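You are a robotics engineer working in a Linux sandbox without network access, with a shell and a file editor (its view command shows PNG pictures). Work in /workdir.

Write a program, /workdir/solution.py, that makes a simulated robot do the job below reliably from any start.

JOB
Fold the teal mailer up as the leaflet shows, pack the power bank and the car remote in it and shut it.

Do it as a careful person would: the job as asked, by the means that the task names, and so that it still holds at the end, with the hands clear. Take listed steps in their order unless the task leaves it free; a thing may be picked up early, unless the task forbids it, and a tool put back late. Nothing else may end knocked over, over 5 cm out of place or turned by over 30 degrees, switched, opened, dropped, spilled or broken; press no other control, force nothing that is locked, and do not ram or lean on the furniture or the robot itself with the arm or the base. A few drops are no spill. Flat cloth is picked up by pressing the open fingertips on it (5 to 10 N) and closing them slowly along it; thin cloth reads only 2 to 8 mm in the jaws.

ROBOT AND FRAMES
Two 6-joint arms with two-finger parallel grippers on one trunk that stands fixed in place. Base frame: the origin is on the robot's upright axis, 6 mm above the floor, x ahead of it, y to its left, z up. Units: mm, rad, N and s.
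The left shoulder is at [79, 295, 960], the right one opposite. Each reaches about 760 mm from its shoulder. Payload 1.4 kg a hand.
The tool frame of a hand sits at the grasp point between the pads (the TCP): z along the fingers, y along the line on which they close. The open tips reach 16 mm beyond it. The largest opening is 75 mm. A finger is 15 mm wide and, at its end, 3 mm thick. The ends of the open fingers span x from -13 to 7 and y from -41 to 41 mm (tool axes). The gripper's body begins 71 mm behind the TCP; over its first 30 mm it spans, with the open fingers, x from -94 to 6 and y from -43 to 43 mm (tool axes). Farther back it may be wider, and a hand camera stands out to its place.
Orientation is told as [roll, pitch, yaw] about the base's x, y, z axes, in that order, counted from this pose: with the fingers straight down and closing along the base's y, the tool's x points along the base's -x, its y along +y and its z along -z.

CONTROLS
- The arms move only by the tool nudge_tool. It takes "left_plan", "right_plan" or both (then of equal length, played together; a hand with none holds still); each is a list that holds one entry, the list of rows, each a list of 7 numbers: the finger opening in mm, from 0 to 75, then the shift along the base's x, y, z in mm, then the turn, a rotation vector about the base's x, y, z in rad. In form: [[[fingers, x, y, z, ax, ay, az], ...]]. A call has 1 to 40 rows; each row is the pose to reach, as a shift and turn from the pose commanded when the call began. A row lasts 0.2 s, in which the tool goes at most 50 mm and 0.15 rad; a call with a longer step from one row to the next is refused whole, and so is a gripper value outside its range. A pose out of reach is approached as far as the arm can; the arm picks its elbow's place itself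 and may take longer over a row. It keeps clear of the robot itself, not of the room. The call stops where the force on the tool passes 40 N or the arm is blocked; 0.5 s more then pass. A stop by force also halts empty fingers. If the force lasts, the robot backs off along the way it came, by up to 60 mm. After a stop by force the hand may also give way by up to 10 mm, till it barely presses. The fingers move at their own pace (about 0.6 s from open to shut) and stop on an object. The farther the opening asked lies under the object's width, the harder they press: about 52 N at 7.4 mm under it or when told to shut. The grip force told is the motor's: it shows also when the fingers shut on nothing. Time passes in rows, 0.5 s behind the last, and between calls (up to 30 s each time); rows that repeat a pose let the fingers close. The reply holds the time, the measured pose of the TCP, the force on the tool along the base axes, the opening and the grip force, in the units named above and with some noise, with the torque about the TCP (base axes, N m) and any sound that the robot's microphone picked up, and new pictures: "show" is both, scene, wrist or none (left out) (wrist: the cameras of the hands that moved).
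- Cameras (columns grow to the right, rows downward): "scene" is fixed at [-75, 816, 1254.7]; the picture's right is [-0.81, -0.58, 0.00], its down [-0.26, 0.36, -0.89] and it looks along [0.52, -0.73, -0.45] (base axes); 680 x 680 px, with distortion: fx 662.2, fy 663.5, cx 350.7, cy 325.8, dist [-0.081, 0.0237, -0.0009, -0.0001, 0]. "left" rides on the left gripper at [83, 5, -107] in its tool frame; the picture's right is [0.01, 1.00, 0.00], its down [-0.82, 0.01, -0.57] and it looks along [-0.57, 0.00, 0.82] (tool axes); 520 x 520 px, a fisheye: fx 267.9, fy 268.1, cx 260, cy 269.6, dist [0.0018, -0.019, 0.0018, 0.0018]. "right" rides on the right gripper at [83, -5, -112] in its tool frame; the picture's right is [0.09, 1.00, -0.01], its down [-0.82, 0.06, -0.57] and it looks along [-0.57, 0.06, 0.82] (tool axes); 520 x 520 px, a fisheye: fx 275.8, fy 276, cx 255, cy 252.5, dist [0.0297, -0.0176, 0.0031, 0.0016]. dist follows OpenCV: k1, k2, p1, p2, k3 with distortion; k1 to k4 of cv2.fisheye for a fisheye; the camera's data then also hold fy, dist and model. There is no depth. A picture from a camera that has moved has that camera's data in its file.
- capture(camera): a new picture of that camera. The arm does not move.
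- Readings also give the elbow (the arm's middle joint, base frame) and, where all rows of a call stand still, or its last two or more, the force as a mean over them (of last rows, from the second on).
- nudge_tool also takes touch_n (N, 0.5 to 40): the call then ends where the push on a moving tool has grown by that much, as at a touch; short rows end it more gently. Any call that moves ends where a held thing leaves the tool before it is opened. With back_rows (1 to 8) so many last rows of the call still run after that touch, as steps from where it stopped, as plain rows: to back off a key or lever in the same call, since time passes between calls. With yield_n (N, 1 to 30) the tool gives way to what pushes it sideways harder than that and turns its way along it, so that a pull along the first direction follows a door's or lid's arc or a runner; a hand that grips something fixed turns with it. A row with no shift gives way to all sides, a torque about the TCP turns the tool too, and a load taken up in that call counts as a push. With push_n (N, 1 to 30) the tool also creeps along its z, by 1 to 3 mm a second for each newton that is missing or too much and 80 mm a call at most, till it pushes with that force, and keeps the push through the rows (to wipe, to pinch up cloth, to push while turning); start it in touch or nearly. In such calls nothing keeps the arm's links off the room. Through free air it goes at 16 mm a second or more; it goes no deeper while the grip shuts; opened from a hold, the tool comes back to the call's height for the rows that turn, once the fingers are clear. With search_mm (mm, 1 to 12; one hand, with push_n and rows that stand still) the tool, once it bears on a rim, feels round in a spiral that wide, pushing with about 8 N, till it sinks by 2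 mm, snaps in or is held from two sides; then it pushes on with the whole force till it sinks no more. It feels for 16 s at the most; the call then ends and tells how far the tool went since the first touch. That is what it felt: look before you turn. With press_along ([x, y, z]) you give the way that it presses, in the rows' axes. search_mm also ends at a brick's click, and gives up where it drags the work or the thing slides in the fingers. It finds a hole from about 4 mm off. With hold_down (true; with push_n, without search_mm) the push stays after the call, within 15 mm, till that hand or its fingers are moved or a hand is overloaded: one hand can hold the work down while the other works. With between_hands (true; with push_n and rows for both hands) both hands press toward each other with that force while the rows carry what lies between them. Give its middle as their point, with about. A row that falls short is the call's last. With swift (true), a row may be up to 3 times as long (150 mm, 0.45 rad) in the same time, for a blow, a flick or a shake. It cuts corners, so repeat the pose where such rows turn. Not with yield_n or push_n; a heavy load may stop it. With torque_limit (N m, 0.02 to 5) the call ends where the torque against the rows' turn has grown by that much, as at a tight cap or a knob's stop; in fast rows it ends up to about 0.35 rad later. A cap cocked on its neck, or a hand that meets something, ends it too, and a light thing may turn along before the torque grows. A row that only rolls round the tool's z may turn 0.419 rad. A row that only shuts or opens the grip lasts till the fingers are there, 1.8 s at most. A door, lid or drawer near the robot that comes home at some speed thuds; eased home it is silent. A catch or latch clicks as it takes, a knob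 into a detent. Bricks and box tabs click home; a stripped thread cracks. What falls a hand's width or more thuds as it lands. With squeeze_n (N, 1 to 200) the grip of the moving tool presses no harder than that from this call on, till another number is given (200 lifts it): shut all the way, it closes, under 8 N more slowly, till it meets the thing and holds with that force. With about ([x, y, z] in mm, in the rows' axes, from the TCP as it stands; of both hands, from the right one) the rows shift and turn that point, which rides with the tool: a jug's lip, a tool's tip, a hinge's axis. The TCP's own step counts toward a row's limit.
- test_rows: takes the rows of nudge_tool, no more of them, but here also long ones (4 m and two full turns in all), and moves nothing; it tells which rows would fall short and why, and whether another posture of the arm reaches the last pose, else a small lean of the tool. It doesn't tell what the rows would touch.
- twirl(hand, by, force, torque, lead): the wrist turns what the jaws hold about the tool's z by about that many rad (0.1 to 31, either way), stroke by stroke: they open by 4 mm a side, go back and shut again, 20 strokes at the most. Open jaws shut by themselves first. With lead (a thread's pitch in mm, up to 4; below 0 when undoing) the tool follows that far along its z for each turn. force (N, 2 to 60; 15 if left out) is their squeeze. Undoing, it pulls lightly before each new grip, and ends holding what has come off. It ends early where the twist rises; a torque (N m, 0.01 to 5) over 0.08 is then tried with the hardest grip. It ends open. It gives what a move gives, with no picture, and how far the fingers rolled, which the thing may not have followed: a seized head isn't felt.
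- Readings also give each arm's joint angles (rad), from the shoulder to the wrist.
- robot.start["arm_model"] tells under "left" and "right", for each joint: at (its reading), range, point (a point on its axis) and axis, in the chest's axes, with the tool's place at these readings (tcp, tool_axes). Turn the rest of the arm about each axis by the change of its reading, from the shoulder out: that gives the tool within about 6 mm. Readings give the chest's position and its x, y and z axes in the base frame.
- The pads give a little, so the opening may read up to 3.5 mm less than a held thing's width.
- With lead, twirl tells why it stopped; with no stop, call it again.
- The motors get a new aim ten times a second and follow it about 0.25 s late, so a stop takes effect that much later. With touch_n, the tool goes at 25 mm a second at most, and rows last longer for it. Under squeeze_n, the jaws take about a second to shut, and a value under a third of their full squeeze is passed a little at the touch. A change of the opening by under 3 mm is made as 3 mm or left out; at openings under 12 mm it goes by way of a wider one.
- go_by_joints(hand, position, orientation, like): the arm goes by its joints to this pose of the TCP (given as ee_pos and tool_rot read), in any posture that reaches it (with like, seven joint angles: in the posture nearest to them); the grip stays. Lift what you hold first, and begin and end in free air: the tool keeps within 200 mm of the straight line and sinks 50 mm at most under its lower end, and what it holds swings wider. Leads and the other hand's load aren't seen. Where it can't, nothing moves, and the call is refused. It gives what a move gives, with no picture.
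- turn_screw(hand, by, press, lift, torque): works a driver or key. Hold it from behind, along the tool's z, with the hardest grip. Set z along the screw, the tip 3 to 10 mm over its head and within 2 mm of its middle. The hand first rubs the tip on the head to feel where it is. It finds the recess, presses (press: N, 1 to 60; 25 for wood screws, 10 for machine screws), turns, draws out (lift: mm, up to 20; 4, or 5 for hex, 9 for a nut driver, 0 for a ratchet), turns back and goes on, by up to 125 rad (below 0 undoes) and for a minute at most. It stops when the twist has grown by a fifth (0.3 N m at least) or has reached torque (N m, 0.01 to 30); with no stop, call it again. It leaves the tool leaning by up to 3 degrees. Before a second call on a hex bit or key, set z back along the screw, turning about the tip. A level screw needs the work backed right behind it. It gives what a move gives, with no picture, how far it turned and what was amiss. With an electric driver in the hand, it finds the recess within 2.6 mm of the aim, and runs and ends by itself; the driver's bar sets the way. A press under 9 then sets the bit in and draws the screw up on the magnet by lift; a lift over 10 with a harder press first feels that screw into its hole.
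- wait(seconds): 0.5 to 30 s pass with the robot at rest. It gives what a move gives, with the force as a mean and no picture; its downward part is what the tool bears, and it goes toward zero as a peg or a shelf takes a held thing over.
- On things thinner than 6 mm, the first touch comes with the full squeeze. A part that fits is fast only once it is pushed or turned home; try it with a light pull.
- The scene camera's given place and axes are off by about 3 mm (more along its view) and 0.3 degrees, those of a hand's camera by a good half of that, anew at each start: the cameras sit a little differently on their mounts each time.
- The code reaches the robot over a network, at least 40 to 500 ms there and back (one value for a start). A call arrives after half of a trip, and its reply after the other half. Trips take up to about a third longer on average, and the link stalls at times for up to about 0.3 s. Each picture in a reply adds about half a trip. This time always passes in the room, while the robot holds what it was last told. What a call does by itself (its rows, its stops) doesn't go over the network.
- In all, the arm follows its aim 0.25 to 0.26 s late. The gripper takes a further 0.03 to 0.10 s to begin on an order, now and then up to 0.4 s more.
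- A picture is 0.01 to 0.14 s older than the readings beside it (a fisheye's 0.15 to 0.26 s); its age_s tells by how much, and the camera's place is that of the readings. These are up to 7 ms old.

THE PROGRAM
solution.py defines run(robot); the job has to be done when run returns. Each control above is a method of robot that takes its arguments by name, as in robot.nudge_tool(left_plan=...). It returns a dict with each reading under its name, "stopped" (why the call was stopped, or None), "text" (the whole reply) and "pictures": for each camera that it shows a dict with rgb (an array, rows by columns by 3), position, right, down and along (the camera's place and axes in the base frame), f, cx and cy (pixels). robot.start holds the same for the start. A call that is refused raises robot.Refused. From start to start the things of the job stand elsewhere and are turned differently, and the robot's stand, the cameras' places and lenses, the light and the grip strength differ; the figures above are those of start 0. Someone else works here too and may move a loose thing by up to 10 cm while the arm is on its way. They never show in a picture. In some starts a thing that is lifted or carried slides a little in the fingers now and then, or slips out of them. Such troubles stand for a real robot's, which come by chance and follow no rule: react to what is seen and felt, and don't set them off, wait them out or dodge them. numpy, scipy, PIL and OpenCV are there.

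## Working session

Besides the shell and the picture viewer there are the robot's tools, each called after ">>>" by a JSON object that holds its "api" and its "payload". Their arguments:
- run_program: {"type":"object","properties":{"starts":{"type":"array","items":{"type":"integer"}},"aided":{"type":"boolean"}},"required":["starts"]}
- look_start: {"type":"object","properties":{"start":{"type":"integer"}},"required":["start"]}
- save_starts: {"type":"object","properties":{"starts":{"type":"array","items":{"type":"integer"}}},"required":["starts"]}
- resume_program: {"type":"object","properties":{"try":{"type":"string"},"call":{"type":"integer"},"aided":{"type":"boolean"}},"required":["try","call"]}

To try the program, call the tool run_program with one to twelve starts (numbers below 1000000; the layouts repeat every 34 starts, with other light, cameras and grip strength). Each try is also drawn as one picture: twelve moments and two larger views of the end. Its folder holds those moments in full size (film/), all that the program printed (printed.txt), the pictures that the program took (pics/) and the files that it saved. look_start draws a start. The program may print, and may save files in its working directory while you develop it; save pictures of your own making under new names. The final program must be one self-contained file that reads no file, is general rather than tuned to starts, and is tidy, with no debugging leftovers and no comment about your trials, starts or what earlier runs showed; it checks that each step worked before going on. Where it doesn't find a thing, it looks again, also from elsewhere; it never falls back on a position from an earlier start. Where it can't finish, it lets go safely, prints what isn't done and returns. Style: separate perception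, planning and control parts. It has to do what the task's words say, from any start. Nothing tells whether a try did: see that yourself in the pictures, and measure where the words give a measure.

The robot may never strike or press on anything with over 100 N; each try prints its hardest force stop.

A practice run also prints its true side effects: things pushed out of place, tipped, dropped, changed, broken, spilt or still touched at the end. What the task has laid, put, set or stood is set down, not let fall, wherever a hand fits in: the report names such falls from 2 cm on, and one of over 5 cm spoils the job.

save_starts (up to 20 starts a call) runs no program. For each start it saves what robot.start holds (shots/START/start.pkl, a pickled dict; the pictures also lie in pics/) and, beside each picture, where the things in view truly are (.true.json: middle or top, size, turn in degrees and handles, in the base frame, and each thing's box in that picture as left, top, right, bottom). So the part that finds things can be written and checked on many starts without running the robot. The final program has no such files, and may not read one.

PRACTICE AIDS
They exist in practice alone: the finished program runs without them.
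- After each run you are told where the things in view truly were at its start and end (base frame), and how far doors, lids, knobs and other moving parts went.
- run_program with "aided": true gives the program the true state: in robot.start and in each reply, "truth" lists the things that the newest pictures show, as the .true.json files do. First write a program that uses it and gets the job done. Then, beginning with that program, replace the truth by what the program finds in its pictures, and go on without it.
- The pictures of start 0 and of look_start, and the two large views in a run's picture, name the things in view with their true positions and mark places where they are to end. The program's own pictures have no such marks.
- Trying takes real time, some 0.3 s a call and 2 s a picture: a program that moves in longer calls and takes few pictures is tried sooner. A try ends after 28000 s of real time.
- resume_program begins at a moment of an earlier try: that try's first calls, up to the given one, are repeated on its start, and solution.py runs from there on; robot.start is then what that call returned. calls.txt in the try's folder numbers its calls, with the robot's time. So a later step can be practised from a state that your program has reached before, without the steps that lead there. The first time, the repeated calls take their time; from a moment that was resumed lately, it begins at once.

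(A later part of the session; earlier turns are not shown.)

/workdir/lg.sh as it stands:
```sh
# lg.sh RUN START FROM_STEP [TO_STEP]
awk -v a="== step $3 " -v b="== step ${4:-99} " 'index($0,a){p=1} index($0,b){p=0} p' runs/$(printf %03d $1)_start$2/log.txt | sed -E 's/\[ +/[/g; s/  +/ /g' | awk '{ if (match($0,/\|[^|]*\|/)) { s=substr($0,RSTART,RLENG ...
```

>>> {"api": "resume_program", "payload": {"try": "069_start28", "call": 132, "aided": true}}

```text
start 28: the program ran to its end; ended at 267 s after 0 calls; force stops 0; side effects: none; picture: runs/070_start28/film.png
truly, at the start (base frame, mm): teal mailer middle [516.0, 54.0, 746.0], turned 47.0 degrees; power bank middle [457.0, 319.0, 752.0], turned 37.0 degrees; teal mailer inside top [513.0, 57.0, 748.0], turned 47.0 degrees; car remote middle [655.0, -404.0, 753.0], turned 133.0 degrees; teal mailer tuck flap middle [343.0, 217.0, 746.0], turned to -0.0 degrees (shut 90.0, open 0.0); teal mailer lid middle [398.0, 165.0, 746.0], turned to -0.0 degrees (shut 90.0, open 0.0); teal mailer right lid wing middle [465.0, 237.0, 746.0], turned to 0.0 degrees (shut 90.0, open 0.0); teal mailer left lid wing middle [331.0, 94.0, 746.0], turned to 0.0 degrees (shut 90.0, open 0.0); teal mailer back wall middle [457.0, 110.0, 746.0], turned to -0.0 degrees (shut 90.0, open 0.0); teal mailer right back ear middle [531.0, 188.0, 746.0], turned to 0.0 degrees (shut 90.0, open 0.0); teal mailer left back ear middle [384.0, 30.0, 746.0], turned to 0.0 degrees (shut 90.0, open 0.0); teal mailer right outer wall middle [597.0, 140.0, 746.0], turned to -0.0 degrees (shut 90.0, open 0.0); teal mailer left outer wall middle [436.0, -31.0, 746.0], turned to -0.0 degrees (shut 90.0, open 0.0); teal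 mailer right wall top middle [619.0, 164.0, 746.0], turned to 0.0 degrees (shut 90.0, open 0.0); teal mailer left wall top middle [414.0, -55.0, 746.0], turned to 0.0 degrees (shut 90.0, open 0.0); teal mailer right inner wall middle [640.0, 187.0, 746.0], turned to 0.0 degrees (shut 90.0, open 0.0)
truly, at the end (base frame, mm): teal mailer middle [405.0, -43.0, 746.0], turned 0.0 degrees; power bank middle [456.0, 400.0, 752.0], turned 14.0 degrees; teal mailer inside top [405.0, -39.0, 748.0], turned 0.0 degrees; car remote middle [655.0, -404.0, 753.0], turned 133.0 degrees; teal mailer front wall middle [404.0, -99.0, 775.0], turned to 83.5 degrees (shut 90.0, open 0.0); teal mailer left front ear middle [300.0, -111.0, 772.0], turned to -35.0 degrees (shut 90.0, open 0.0); teal mailer lid middle [406.0, 118.0, 746.0], turned to 0.0 degrees (shut 90.0, open 0.0); teal mailer right front ear middle [508.0, -113.0, 772.0], turned to -35.0 degrees (shut 90.0, open 0.0); teal mailer tuck flap middle [407.0, 194.0, 746.0], turned to 0.0 degrees (shut 90.0, open 0.0); teal mailer back wall middle [405.0, 38.0, 746.0], turned to 0.0 degrees (shut 90.0, open 0.0); teal mailer left lid wing middle [308.0, 119.0, 746.0], turned to 0.1 degrees (shut 90.0, open 0.0); teal mailer left outer wall middle [287.0, -42.0, 746.0], turned to -0.1 degrees (shut 90.0, open 0.0); teal mailer right lid wing middle [504.0, 118.0, 746.0], turned to 0.1 degrees (shut 90.0, open 0.0); teal mailer left wall top middle [255.0, -42.0, 746.0], turned to -0.0 degrees (shut 90.0, open 0.0); teal mailer left back ear middle [297.0, 38.0, 746.0], turned to 0.1 degrees (shut 90.0, open 0.0); teal mailer right outer wall middle [522.0, -44.0, 746.0], turned to 0.0 degrees (shut 90.0, open 0.0)
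truly, parts that move: teal mailer tuck flap turns from 90 (shut) to 0 (open) degrees: -0 at the start, -0 to -0 on the way, 0 at the end; teal mailer lid turns from 90 (shut) to 0 (open) degrees: -0 at the start, -0 to -0 on the way, 0 at the end; teal mailer right lid wing turns from 90 (shut) to 0 (open) degrees: 0 at the start, 0 to 0.1 on the way, 0.1 at the end; teal mailer left lid wing turns from 90 (shut) to 0 (open) degrees: 0 at the start, 0 to 0.1 on the way, 0.1 at the end; teal mailer back wall turns from 90 (shut) to 0 (open) degrees: -0 at the start, -0 to -0 on the way, 0 at the end; teal mailer right back ear turns from 90 (shut) to 0 (open) degrees: 0 at the start, 0 to 0.1 on the way, 0.1 at the end; teal mailer left back ear turns from 90 (shut) to 0 (open) degrees: 0 at the start, 0 to 0.1 on the way, 0.1 at the end; teal mailer right outer wall turns from 90 (shut) to 0 (open) degrees: -0 at the start, -0 to -0 on the way, 0 at the end
```

```bash
cd /workdir; bash lg.sh 70 28 4 | egrep -v "lift_flap\+(5|7|8|12|13)|SEEN 0s[^=]*$"
```

```text
(no output)
```

```bash
cd /workdir && cat runs/070_start28/log.txt; cat dev/wrap.py; ls runs/069_start28; wc -l src/*.py
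```

```text
NO STATE 266.8
"""development wrapper: logs truth against estimates, saves state at step boundaries for resume"""
import prog, pickle, glob, os, sys, time, traceback, cam
from prog import *
np.set_printoptions(suppress=True,linewidth=200,precision=1)
NAMES={'front wall':'front','back wall':'back','lid':'lid','tuck flap':'tuck'}
for s_ in HANDS: NAMES.update({s_+' '+a:s_+' '+b for a,b in (('front ear','front ear'),('back ear','back ear'),('outer wall','outer'),('wall top','top'),('inner wall','inner'),('lid wing','wing'))})
def short(k): return ''.join(w[0] for w in k.split()) if ' ' in k else k
def _get(v):
    d={k:x for k,x in v.__dict__.items() if k not in ('rgb','strength','teal','clear')}; d['clear']=cv2.imencode('.png',v.clear)[1]; return d
def _set(v,d):
    _init(v,dict(d['lens'],rgb=cv2.imdecode(d['png'],1)),d['hand'],d['joints'],np.eye(4)); v.__dict__.update(d); v.clear=cv2.imdecode(d['clear'],0)
_init=View.__init__
def _new(v,p,*a): _init(v,p,*a); v.lens={k:x for k,x in p.items() if k!='rgb'}; v.png=cv2.imencode('.png',p['rgb'])[1]
View.__init__,View.__getstate__,View.__setstate__=_new,_get,_set
def _copy(v):
    o=View.__new__(View); o.__dict__.update(v.__dict__); return o
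View.__copy__=_copy
def readlog(f):
    o=[]
    with open(f,'rb') as f:
        while 1:
            try:o.append(pickle.load(f))
            except EOFError: return o
class Log: pass
D=Log(); D.n=0; D.ang={}; D.things={}; D.old={}; D.f=None
def say(*a): print(*a,file=D.f or sys.stdout,flush=True)
def keep(kind,*a):
    with open('keep.pkl','ab') as f: pickle.dump((kind,D.n,dict(D.ang),dict(D.things),*a),f)
class Spy:
    def __init__(s,robot): s.r=robot; s.start=dict(robot.start); s.Refused=robot.Refused; s.see(s.start)
    def see(s,r):
        for t in r.get('truth',[]):
            if 'now' in t: D.ang[NAMES[t['name'][12:]]]=t['now']
            else: D.things[t['name']]=t
    def __getattr__(s,k):
        def call(**a):
            r=getattr(s.r,k)(**a); D.n+=1; s.see(r)
            for l in r.get('text','').splitlines():
                if l.strip() and not re.match(r'(left|right)(_| joints allow|:| camera)|time|chest|truth|pic|taken',l): say('   >',D.n,l[:170])
            return r
        return call
def true_place():
    m=D.things['teal mailer']; return pose(rz(m['yaw']),m['centre'])
def state():
    m=D.things.get('teal mailer'); ch={k:v for k,v in D.ang.items() if abs(v-D.old.get(k,0))>1.5}; D.old.update(ch)
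    return ('|%d %d y%d%s|'%(*m['centre'][:2],m['yaw'],' t%d'%m['tilt'] if m['tilt'] else '') if m else '')+' '.join('%s=%.0f'%(short(k),v) for k,v in ch.items())
def caller():
    f=sys._getframe(2)
    while f.f_code.co_name in ('move','run','look_from','rise','rest','tour','examine','<dictcomp>','<listcomp>','<lambda>'): f=f.f_back
    return '%s+%d'%(f.f_code.co_name,f.f_lineno-f.f_code.co_firstlineno)
_run=Rig.run
def spied(s,plans,*a,**k):
    try: _run(s,plans,*a,**k)
    finally:
        m=D.job.eyes.mailer; A=np.eye(3) if m is None else m.place[:3,:3].T; r=s.reply
        say(D.n,caller(),*['%s e%s F%s o%.0f/%.0f'%(h[0],(A@(apply(s.true_pose(h),tip())-apply(w[-1].pose,tip()))).round().astype(int),(A@r[h+'_force']).round().astype(int),r[h+'_opening'],r[h+'_grip_force']) for h,w in plans.items()],state())
Rig.run=spied
_follow=Eyes.follow_mailer
def follow(s,views,worked):
    before=s.mailer; t0=time.process_time(); ok=_follow(s,views,worked); keep('follow',views,before,worked,s.mailer,ok,s.calibration.height)
    if D.ang:
        say('   SEEN' if ok else '   NOT SEEN','%.0fs'%(time.process_time()-t0),s.mailer.place[:2,3],'%.1f'%bearing(s.mailer.place[:,0]),*['%s=%.0f(%.0f)'%(short(k),v,D.ang.get(k,0)) for k,v in s.mailer.angles.items() if k in worked or abs(v-D.ang.get(k,0))>5])
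        if D.cheat and (not ok or max(abs(v-D.ang.get(k,0)) for k,v in s.mailer.angles.items())>10):
            m=fit_mailer(views,Mailer(s.fix@true_place(),{**FLAT,**D.ang}),s.ON_TABLE,{},s.CLOSE); say('   CHEAT',m[2:]); m=m[0]
            s.mailer=Mailer(pose(rz(bearing(m.place[:,0])),[*m.place[:2,3],s.calibration.height]),m.angles); return True
    else: say('   SEEN' if ok else '   NOT SEEN',s.mailer.place[:2,3],'%.1f'%bearing(s.mailer.place[:,0]),*['%s=%.0f'%(short(k),v) for k,v in s.mailer.angles.items() if k in worked or abs(v-before.angles[k])>5])
    return ok
Eyes.follow_mailer=follow
_map=Eyes.map_table
def map_table(s,views):
    try: _map(s,views)
    finally: keep('survey',views,s.mailer.place)
    if D.things: s.fix=s.mailer.place@inverse(true_place())
Eyes.map_table=map_table
_item=Eyes.sight_item
def sight_item(s,views,name,sure):
    ok=_item(s,views,name,sure); t=D.things.get(name); it=s.items.get(name)
    if len(views)<12: keep('item',views,name,s.mailer,ok,it)
    say('   ITEM',name,*((it.place[:2,3],round(bearing(it.place[:,0])),it.size[:2]) if ok else ['NOT SEEN']),t and (t['centre'],t['yaw'],t['size'],t['tilt']))
    return ok
Eyes.sight_item=sight_item
def main(robot,until=None,first=None,after=None,cheat=False):
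    D.cheat=cheat
    D.f=open('log.txt','w'); t0=time.process_time(); spy=Spy(robot); begin=0; start=os.getcwd().split('start')[-1]
    if robot.start['time']>0:
        for f in sorted(glob.glob('/workdir/runs/*_start%s/state_*_%.1f.pkl'%(start,robot.start['time'])))[::-1]:
            job,begin,D.n,D.ang,D.things=pickle.load(open(f,'rb')); job.rig.robot=spy; break
        else: say('NO STATE',robot.start['time']); return
    else: job=Job(spy)
    D.job=job
    try:
        for i,(name,step) in enumerate(job.steps()):
            if i<(begin if first is None else first): continue
            say('== step',i,name); step()
            job.rig.robot=None; reply=job.rig.reply; job.rig.reply={k:v for k,v in reply.items() if k!='pictures'}
            pickle.dump((job,i+1,D.n,D.ang,D.things),open('state_%d_%d_%.1f.pkl'%(i+1,D.n,reply['time']),'wb')); job.rig.robot=spy
            if i==until: break
        if after: after(job)
        say('== DONE')
    except Trouble as e: say('== FAILED',type(e).__name__,e)
    except Exception: say('== CRASH',traceback.format_exc())
    say('cpu %.0f'%(time.process_time()-t0),{short(k):round(v) for k,v in D.ang.items()})
calls.txt
film
film.png
keep.pkl
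log.txt
pics
printed.txt
solution.py
state_1_86_161.6.pkl
state_2_99_187.9.pkl
state_3_114_219.3.pkl
state_4_132_265.9.pkl
  122 src/a_geometry.py
  149 src/b_shapes.py
  195 src/c_control.py
  352 src/d_perception.py
   78 src/e_eyes.py
  350 src/f_planning.py
  392 src/g_job.py
 1638 total
```

```bash
cd /workdir && cat src/a_geometry.py src/b_shapes.py src/c_control.py
```

```text
"""Fold the teal mailer, pack the power bank and the car remote in it, and shut it.

Lengths are in mm, forces in N, and angles in degrees unless they belong to a joint or a rotation vector.
"""
import copy
import itertools
import re
from collections import namedtuple
from functools import partial

import cv2
import numpy as np
from scipy import ndimage, spatial

LEFT, RIGHT = 'left', 'right'
HANDS = (LEFT, RIGHT)
OUTWARD = {LEFT: 1, RIGHT: -1}
UP = np.array([0.0, 0.0, 1.0])
DOWN = -UP


class Trouble(Exception):
    """A step could not be done."""


class NotSeen(Trouble):
    """The pictures do not show what was looked for."""


class Dropped(Trouble):
    """The fingers do not hold what they should."""


class Halted(Trouble):
    """A move could not be planned or did not run to its end."""


# ================================================================ geometry

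def rotation(vector):
    return cv2.Rodrigues(np.asarray(vector, float))[0]


def rotvec(matrix):
    axis = np.array([matrix[2, 1] - matrix[1, 2], matrix[0, 2] - matrix[2, 0], matrix[1, 0] - matrix[0, 1]]) / 2
    sine, cosine = np.linalg.norm(axis), (np.trace(matrix) - 1) / 2
    if cosine < -0.99:
        return cv2.Rodrigues(np.ascontiguousarray(matrix))[0].ravel()
    return axis * (np.arctan2(sine, cosine) / sine if sine > 1e-9 else 1.0)


def rx(degrees):
    return rotation([np.radians(degrees), 0, 0])


def ry(degrees):
    return rotation([0, np.radians(degrees), 0])


def rz(degrees):
    return rotation([0, 0, np.radians(degrees)])


def sin(degrees):
    return np.sin(np.radians(degrees))


def cos(degrees):
    return np.cos(np.radians(degrees))


def wrap(degrees, period=360):
    return (degrees + period / 2) % period - period / 2


def bearing(vector):
    return np.degrees(np.arctan2(vector[1], vector[0]))


def pose(turn=np.eye(3), place=(0, 0, 0)):
    matrix = np.eye(4)
    matrix[:3, :3], matrix[:3, 3] = turn, place
    return matrix


def inverse(matrix):
    return pose(matrix[:3, :3].T, -matrix[:3, :3].T @ matrix[:3, 3])


def apply(matrix, points):
    return np.asarray(points, float) @ matrix[:3, :3].T + matrix[:3, 3]


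def difference(to, start):
    """Shift and rotation vector, in the common axes, that lead from one pose to another."""
    return np.concatenate([to[:3, 3] - start[:3, 3], rotvec(to[:3, :3] @ start[:3, :3].T)])


def displaced(start, step):
    return pose(rotation(step[3:6]) @ start[:3, :3], start[:3, 3] + step[:3])


def shifted(start, shift):
    return pose(start[:3, :3], start[:3, 3] + shift)


def leaning(azimuth, lean=0, spin=0):
    """Tool axes of a hand that leans toward an azimuth; without spin its camera is on that side."""
    return rz(azimuth) @ ry(lean) @ rz(spin) @ np.diag([1.0, -1.0, -1.0])


def tip(y=0.0, x=1.7):
    """A point on the end of the fingers, in the tool frame."""
    return np.array([x, y, 16.0])


def corners(xs, ys, zs):
    return np.array([(x, y, z) for x in xs for y in ys for z in zs], float)


# A tool pose to reach, with the finger opening and the wrench that the tool is to exert there.
Way = namedtuple('Way', 'pose opening force', defaults=(None, None))
# ================================================================ shapes
# The mailer's frame has its origin in the middle of the floor panel, x to the box's right and y toward the lid.

CARD = 3.0
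WALL = 58.0
FRONT, BACK, SIDE = -52.5, 52.5, 88.3
EAR, WING, LID, TUCK, TUCK_END = 85.0, 77.5, 110.5, 212.3, 264.0

Panel = namedtuple('Panel', 'parent point axis outline')
Mailer = namedtuple('Mailer', 'place angles')


def blank_panels():
    """Each panel's parent, crease and outline in the flat blank."""
    def whole(half):
        return half + [(-x, y) for x, y in half[::-1]]

    found = {
        'floor': (None, (0, 0), (1, 0), whole([(SIDE, FRONT), (SIDE, BACK)])),
        'front': ('floor', (0, FRONT), (-1, 0),
                  whole([(3, -101), (7, -103.5), (9.2, -106.6), (10, -LID), (EAR, -LID), (EAR, FRONT)])),
        'back': ('floor', (0, BACK), (1, 0), whole([(EAR, BACK), (EAR, LID)])),
        'lid': ('back', (0, LID), (1, 0), whole([(WING, LID), (WING, TUCK)])),
        'tuck': ('lid', (0, TUCK), (1, 0),
                 whole([(72.8, TUCK), (72.8, 243), (71, 251), (67, 257.5), (61, 262), (53, TUCK_END)])),
    }
    ear = [(EAR, 55.5), (131, 55.5), (133.5, 58), (133.5, 92.2), (109, 106.8), (EAR, 108.5)]
    for name, s in ((LEFT, -1), (RIGHT, 1)):
        for part, parent, crease, outline in (
                ('front ear', 'front', EAR, [(x, -y) for x, y in ear[::-1]]),
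                ('back ear', 'back', EAR, ear),
                ('outer', 'floor', SIDE, [(SIDE, -54), (146.3, -54), (146.3, 54), (SIDE, 54)]),
                ('top', name + ' outer', 146.3, [(146.3, -50), (153.2, -50), (153.2, 50), (146.3, 50)]),
                ('inner', name + ' top', 153.2, [(153.2, -49.7), (209.2, -46.7), (209.2, 46.7), (153.2, 49.7)]),
                ('wing', 'lid', WING, [(WING, 112.5), (92, 117.2), (106, 127.6), (117.3, 141.6), (126.2, 156.3),
                                       (126.2, 188.6), (WING, 205.9)])):
            found[name + ' ' + part] = (parent, (s * crease, 0), (0, -s), [(s * x, y) for x, y in outline][::s])
    return {name: Panel(parent, np.r_[point, 0.0], np.r_[axis, 0.0], np.c_[outline, np.zeros(len(outline))])
            for name, (parent, point, axis, outline) in found.items()}


PANELS = blank_panels()
FLAT = dict.fromkeys(PANELS, 0.0)


def unfold(mailer):
    """For each panel, the transform from the flat blank to where the panel is."""
    placed = {None: mailer.place}
    for name, panel in PANELS.items():
        turn = rotation(panel.axis * np.radians(mailer.angles[name]))
        placed[name] = placed[panel.parent] @ pose(turn, panel.point - turn @ panel.point)
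    return np.array([placed[name] for name in PANELS])


def carried(placed, owners, points):
    """Points of the flat blank, each taken along by the panel that it belongs to."""
    return np.einsum('nij,nj->ni', placed[owners, :3, :3], points) + placed[owners, :3, 3]


def hangs_on(name, crease):
    return name is not None and (name == crease or hangs_on(PANELS[name].parent, crease))


class Blank:
    """The flat blank as a raster of panel numbers, and as points on its faces and along its panels' rims."""

    CELL, HALF = 0.5, 600

    def __init__(self):
        self.raster = np.full((2 * self.HALF, 2 * self.HALF), -1, np.int16)
        rims = []
        for number, panel in enumerate(PANELS.values()):
            cv2.fillPoly(self.raster, [self.cells(panel.outline)], number)
            for start, end in zip(panel.outline, np.roll(panel.outline, -1, axis=0)):
                length = np.linalg.norm(end - start)
                along = (end - start) / length
                if length > 7:
                    rims += [(number, start + along * distance, along)
                             for distance in np.linspace(2.5, length - 2.5, int(length / 5) + 1)]
        self.rim_owners, self.rim, self.along = map(np.array, zip(*rims))
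        self.outward = np.cross(self.along, UP)
        self.creased = self.panel_at(self.rim + 0.8 * self.outward) >= 0
        grid = corners(np.arange(-210, 211, 4), np.arange(-110, 265, 4), [0])
        self.face = grid[self.panel_at(grid) >= 0]
        self.face_owners = self.panel_at(self.face)

    def cells(self, points):
        return np.clip(np.round(points[..., :2] / self.CELL) + self.HALF, 0, 2 * self.HALF - 1).astype(np.int32)

    def panel_at(self, points):
        cells = self.cells(points)
        return self.raster[cells[..., 1], cells[..., 0]]

    def first_hit(self, placed, points):
        """Where the rays from the origin through the points first meet a panel, as a share of the way to them."""
        turns = placed[:, :3, :3]
        eyes, rays = -placed[:, None, :3, 3] @ turns, points @ turns
        share = -eyes[..., 2] / (rays[..., 2] + 1e-12)
        met = self.panel_at(eyes + rays * share[..., None]) == np.arange(len(placed))[:, None]
        return np.where(met & (share > 0), share, np.inf).min(axis=0)


BLANK = Blank()

BANK, REMOTE = 'power bank', 'car remote'
USUAL_SIZES = {BANK: np.array([92, 54, 16.0]), REMOTE: np.array([72, 36, 16.0])}
CORNER_RADII = {BANK: 4, REMOTE: 9}

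# An item's frame has its origin in the item's middle and x along its length.
Item = namedtuple('Item', 'name place size')


def item_hull(item):
    """Points of an item's rounded surface, as shares of its size."""
    half, radius = item.size / 2, CORNER_RADII[item.name]
    octant = np.array([half - [radius, radius, drop] + (radius - inset) * np.array([cos(angle), sin(angle), 0])
                       for angle in (0, 30, 60, 90) for inset, drop in ((0, 3), (0.9, 0.9), (3, 0))])
    return (octant[:, None] * corners(*[(-1, 1)] * 3)).reshape(-1, 3) / item.size


def mailer_parts(mailer):
    return [apply(placed, panel.outline) for placed, panel in zip(unfold(mailer), PANELS.values())]


def gripper_parts(opening):
    """Corner points of the convex parts of a gripper, in its tool frame."""
    finger = np.array([(7, 0, 16), (-4, 0, 16), (7, 3, 16), (-4, 3, 16), (7, 0, -53), (7, 21, -53), (7, 20, -41),
                       (-55, 0, -31), (-55, 14, -31), (-55, 21, -53)]) + [0, opening / 2, 0]
    return [finger, finger * [1, -1, 1], corners((-98, 8), (-62, 62), (-42, -100))]


def wrist_parts():
    """Corner points of the wrist and of the camera on its boom, in the tool frame."""
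    return [corners((-115, 27), (-70, 70), (-125, -270)), corners((-85, 105), (-25, 25), (-85, -135))]


def filled(part):
    """Points throughout a convex part."""
    blend = np.linspace(0, 1, 6)[:, None, None, None]
    return (part[:, None] * blend + part * (1 - blend)).reshape(-1, 3)


HAND = np.vstack([filled(part) for part in gripper_parts(75) + wrist_parts()])


def meets_trunk(points):
    """Whether any point is at the plate that the arms stand on, or at their feet."""
    x, y, z = points.T
    return bool(((x < 175) & (np.abs(y) < 455) & (z < 880) | (np.hypot(x - 60, np.abs(y) - 300) < 85) & (z < 1000)).any())
# ================================================================ control

class Arm:
    """Kinematics of one arm, with the errors that separate its true pose from the one it reads."""

    JOINTS = [0, 1, 3, 4, 5, 6]
    STIFFNESS = np.array([400, 400, 400, 14, 14, 10]) * 1e3

    def __init__(self, model, chest):
        self.zero = np.array(model['at'])[self.JOINTS]
        self.limits = np.array(model['range'])[self.JOINTS]
        self.points = np.array(model['point'])[self.JOINTS] + chest
        axes = np.array(model['axis'])[self.JOINTS]
        self.axes = axes / np.linalg.norm(axes, axis=1, keepdims=True)
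        u, _, v = np.linalg.svd(np.array(model['tool_axes']).T)
        self.tool = pose(u @ v, np.array(model['tcp']) + chest)
        self.errors = np.zeros(17)

    @staticmethod
    def deviation(joints, errors):
        """True minus read joint angles: six offsets, the sag of four joints under their load, and the wrist's play."""
        upper, fore, hand = np.cumsum(joints[1:4])
        levers = np.sin([upper, fore - 0.24, hand]) * [1, 0.8, 0.3 * np.sin(joints[4])]
        sag = errors[6:9] * np.cumsum(levers[::-1])[::-1] * [0.5, 1, 3] + [0, 0, errors[9] * np.tanh(levers[2] / 0.04)]
        return errors[:6] + [0, *sag, errors[10] * np.cos(hand) * np.cos(joints[4]), 0]

    def mounting(self, errors):
        """The transform from the arm's nominal place to its true one."""
        shoulder = pose(place=self.points[0])
        return displaced(shoulder, errors[11:17]) @ inverse(shoulder)

    def forward(self, joints):
        """The tool's pose, and each joint's point and axis."""
        link, points, axes = np.eye(4), [], []
        for point, axis, angle in zip(self.points, self.axes, joints - self.zero):
            points.append(apply(link, point))
            axes.append(link[:3, :3] @ axis)
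            turn = rotation(axis * angle)
            link = link @ pose(turn, point - turn @ point)
        return link @ self.tool, np.array(points), np.array(axes)

    def linearised(self, joints):
        """The tool's pose and its Jacobian."""
        tool, points, axes = self.forward(joints)
        return tool, np.vstack([np.cross(axes, tool[:3, 3] - points).T, axes.T])

    def solve(self, goal, joints):
        """Joint angles for a pose, or None."""
        weight = np.array([1, 1, 1, 200, 200, 200.0])
        for _ in range(30):
            tool, jacobian = self.linearised(joints)
            error, jacobian = difference(goal, tool) * weight, jacobian * weight[:, None]
            if np.linalg.norm(error) < 0.03:
                return joints
            step = np.linalg.solve(jacobian.T @ jacobian + 10 * np.eye(6), jacobian.T @ error)
            joints = np.clip(joints + step * min(1, 0.4 / np.abs(step).max()), *(self.limits + [-0.15, 0.15]).T)
        return None

    def true_pose(self, joints, errors):
        return self.mounting(errors) @ self.forward(joints + self.deviation(joints, errors))[0]

    def posture(self, way, joints, margin):
        """The joint angles to order so that the tool truly stands as the way says and exerts its force, or None."""
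        true = self.solve(inverse(self.mounting(self.errors)) @ way.pose, joints)
        if true is None:
            return None
        joints = true - self.deviation(true - self.deviation(true, self.errors), self.errors)
        if way.force is not None:
            joints = joints + self.linearised(true)[1].T @ way.force / self.STIFFNESS
        within = (joints > self.limits[:, 0] + margin) & (joints < self.limits[:, 1] - margin)
        return joints if within.all() else None

    def command(self, way, joints):
        """The pose to order and its joint angles; at the edge of the arm's reach the hand leans about its tip."""
        pivot = pose(place=apply(way.pose, tip()))
        across = rz(bearing(pivot[:3, 3] - self.points[0])) @ [0, -1, 0]
        for lean in (0, 2, -2, 4, -4, 7, -7, 10, -10, 14, -14, 19, -19, 25, -25):
            leant = pivot @ pose(rotation(across * np.radians(lean))) @ inverse(pivot) @ way.pose
            found = self.posture(way._replace(pose=leant), joints, 0.02)
            if found is not None:
                return self.forward(found)[0], found
        raise Halted('%s is out of reach' % way.pose[:3, 3].round())


class Rig:
    """Moves the hands along ways given as true poses in the base frame."""

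    MOST_ROWS = 40

    def __init__(self, robot):
        self.robot, self.reply = robot, robot.start
        chest = np.array([0, 0, round(robot.start['chest position'][2])])
        self.arms = {hand: Arm(robot.start['arm_model'][hand], chest) for hand in HANDS}
        self.ordered = {hand: self.read_pose(hand) for hand in HANDS}
        self.jaws = {hand: min(75.0, self.opening(hand)) for hand in HANDS}
        self.clicks = 0

    def read_pose(self, hand):
        roll, pitch, yaw = np.degrees(self.reply[hand + '_tool_rot'])
        return pose(rz(yaw) @ ry(pitch) @ rx(roll) @ leaning(180), self.reply[hand + '_ee_pos'])

    def joints(self, hand):
        """The joint angles, refined by the tool's pose, which reads more steadily."""
        rough = np.array(self.reply[hand + '_joint angles'])[Arm.JOINTS]
        exact = self.arms[hand].solve(self.read_pose(hand), rough)
        return rough if exact is None else exact

    def true_pose(self, hand):
        return self.arms[hand].true_pose(self.joints(hand), self.arms[hand].errors)

    def opening(self, hand):
        return max(0.0, self.reply[hand + '_opening'])

    def picture(self, hand):
        self.reply = {**self.reply, **self.robot.capture(camera=hand)}
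        return self.reply['pictures'][hand]

    def reaches(self, hand, ways, margin=0.06):
        joints = np.array([0, 0.8, 1.3, 0.8, 1.57, 0])
        for way in ways:
            joints = self.arms[hand].posture(way, joints, margin)
            if joints is None or meets_trunk(apply(way.pose, HAND)):
                return False
        return True

    def azimuth(self, hand, point):
        """The bearing from a point to a hand's shoulder."""
        return bearing(self.arms[hand].points[0] - point)

    def rows(self, plans, speed, turn):
        """Poses and openings, row by row; the hands pass their n-th ways together."""
        rows = {hand: [(self.ordered[hand], self.jaws[hand])] for hand in plans}
        joints = {hand: self.joints(hand) for hand in plans}
        for index in range(max(map(len, plans.values()))):
            legs, count = {}, 1
            for hand, ways in plans.items():
                way, (start, opening) = ways[min(index, len(ways) - 1)], rows[hand][-1]
                goal, joints[hand] = self.arms[hand].command(way, joints[hand])
                step = difference(goal, start)
                legs[hand] = start, step, opening, 0 if way.opening is None else way.opening - opening
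                count = max(count, np.linalg.norm(step[:3]) / speed, np.linalg.norm(step[3:]) / turn)
            for part in np.linspace(0, 1, int(np.ceil(count)) + 1)[1:]:
                for hand, (start, step, opening, wider) in legs.items():
                    rows[hand].append((displaced(start, step * part), np.clip(opening + wider * part, 0, 75)))
        return {hand: rows[hand][1:] for hand in plans}

    def send(self, rows, options):
        """One call of the robot; gives what cut it short, or None."""
        orders = {hand + '_plan': [[[float(opening), *difference(goal, self.ordered[hand]).tolist()]
                                    for goal, opening in some]] for hand, some in rows.items()}
        try:
            self.reply = self.robot.nudge_tool(**orders, **options)
        except self.robot.Refused as refusal:
            raise Halted(str(refusal)) from None
        self.clicks += len(re.findall(r'\bclick\b', self.reply['text']))
        for hand, some in rows.items():
            self.ordered[hand], self.jaws[hand] = some[-1]
        trouble = self.reply['stopped'] or next(
            (key + ' ' + str(told) for key, told in self.reply.items() if 'out of reach' in key), None)
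        if trouble:
            self.ordered = {hand: self.read_pose(hand) for hand in HANDS}
        return trouble

    def run(self, plans, speed=30, turn=0.12, dwell=0, carrying=False, **options):
        """Follow a list of ways for each hand, at `speed` mm and `turn` rad a row, then stand for `dwell` rows.

        Card that slides off the fingers ends a call like a lost load; unless something is carried, the move goes on.
        """
        rows = {hand: some + some[-1:] * dwell for hand, some in self.rows(plans, speed, turn).items()}
        stops = 0
        while any(rows.values()):
            still = {hand: [(self.ordered[hand], self.jaws[hand])] * max(map(len, rows.values())) for hand in HANDS}
            trouble = self.send({hand: some[:self.MOST_ROWS] for hand, some in rows.items()}, options)
            options = {}
            if not trouble:
                rows = {hand: some[self.MOST_ROWS:] for hand, some in rows.items()}
                continue
            stops += 1
            slid = re.search(r'row (\d+).*left the tool', trouble)
            if not slid or carrying or stops > 6:
                raise Halted(trouble)
            rows = {hand: self.rejoined(hand, some[int(slid[1]) - 1:] or some[-1:])
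                    for hand, some in {**still, **rows}.items()}

    def rejoined(self, hand, rows):
        """The rows, led in from where the hand was stopped."""
        step = difference(rows[0][0], self.ordered[hand])
        return [(displaced(self.ordered[hand], step * part), rows[0][1]) for part in (1 / 3, 2 / 3)] + rows

    def move(self, hand, *ways, **options):
        self.run({hand: ways}, **options)

    def rise(self, hands, height):
        """Take the pressure off the hands where they stand, and lift them."""
        self.run({hand: [Way(shifted(self.true_pose(hand), UP * z)) for z in (1, 12, height)] for hand in hands}, speed=20)
```

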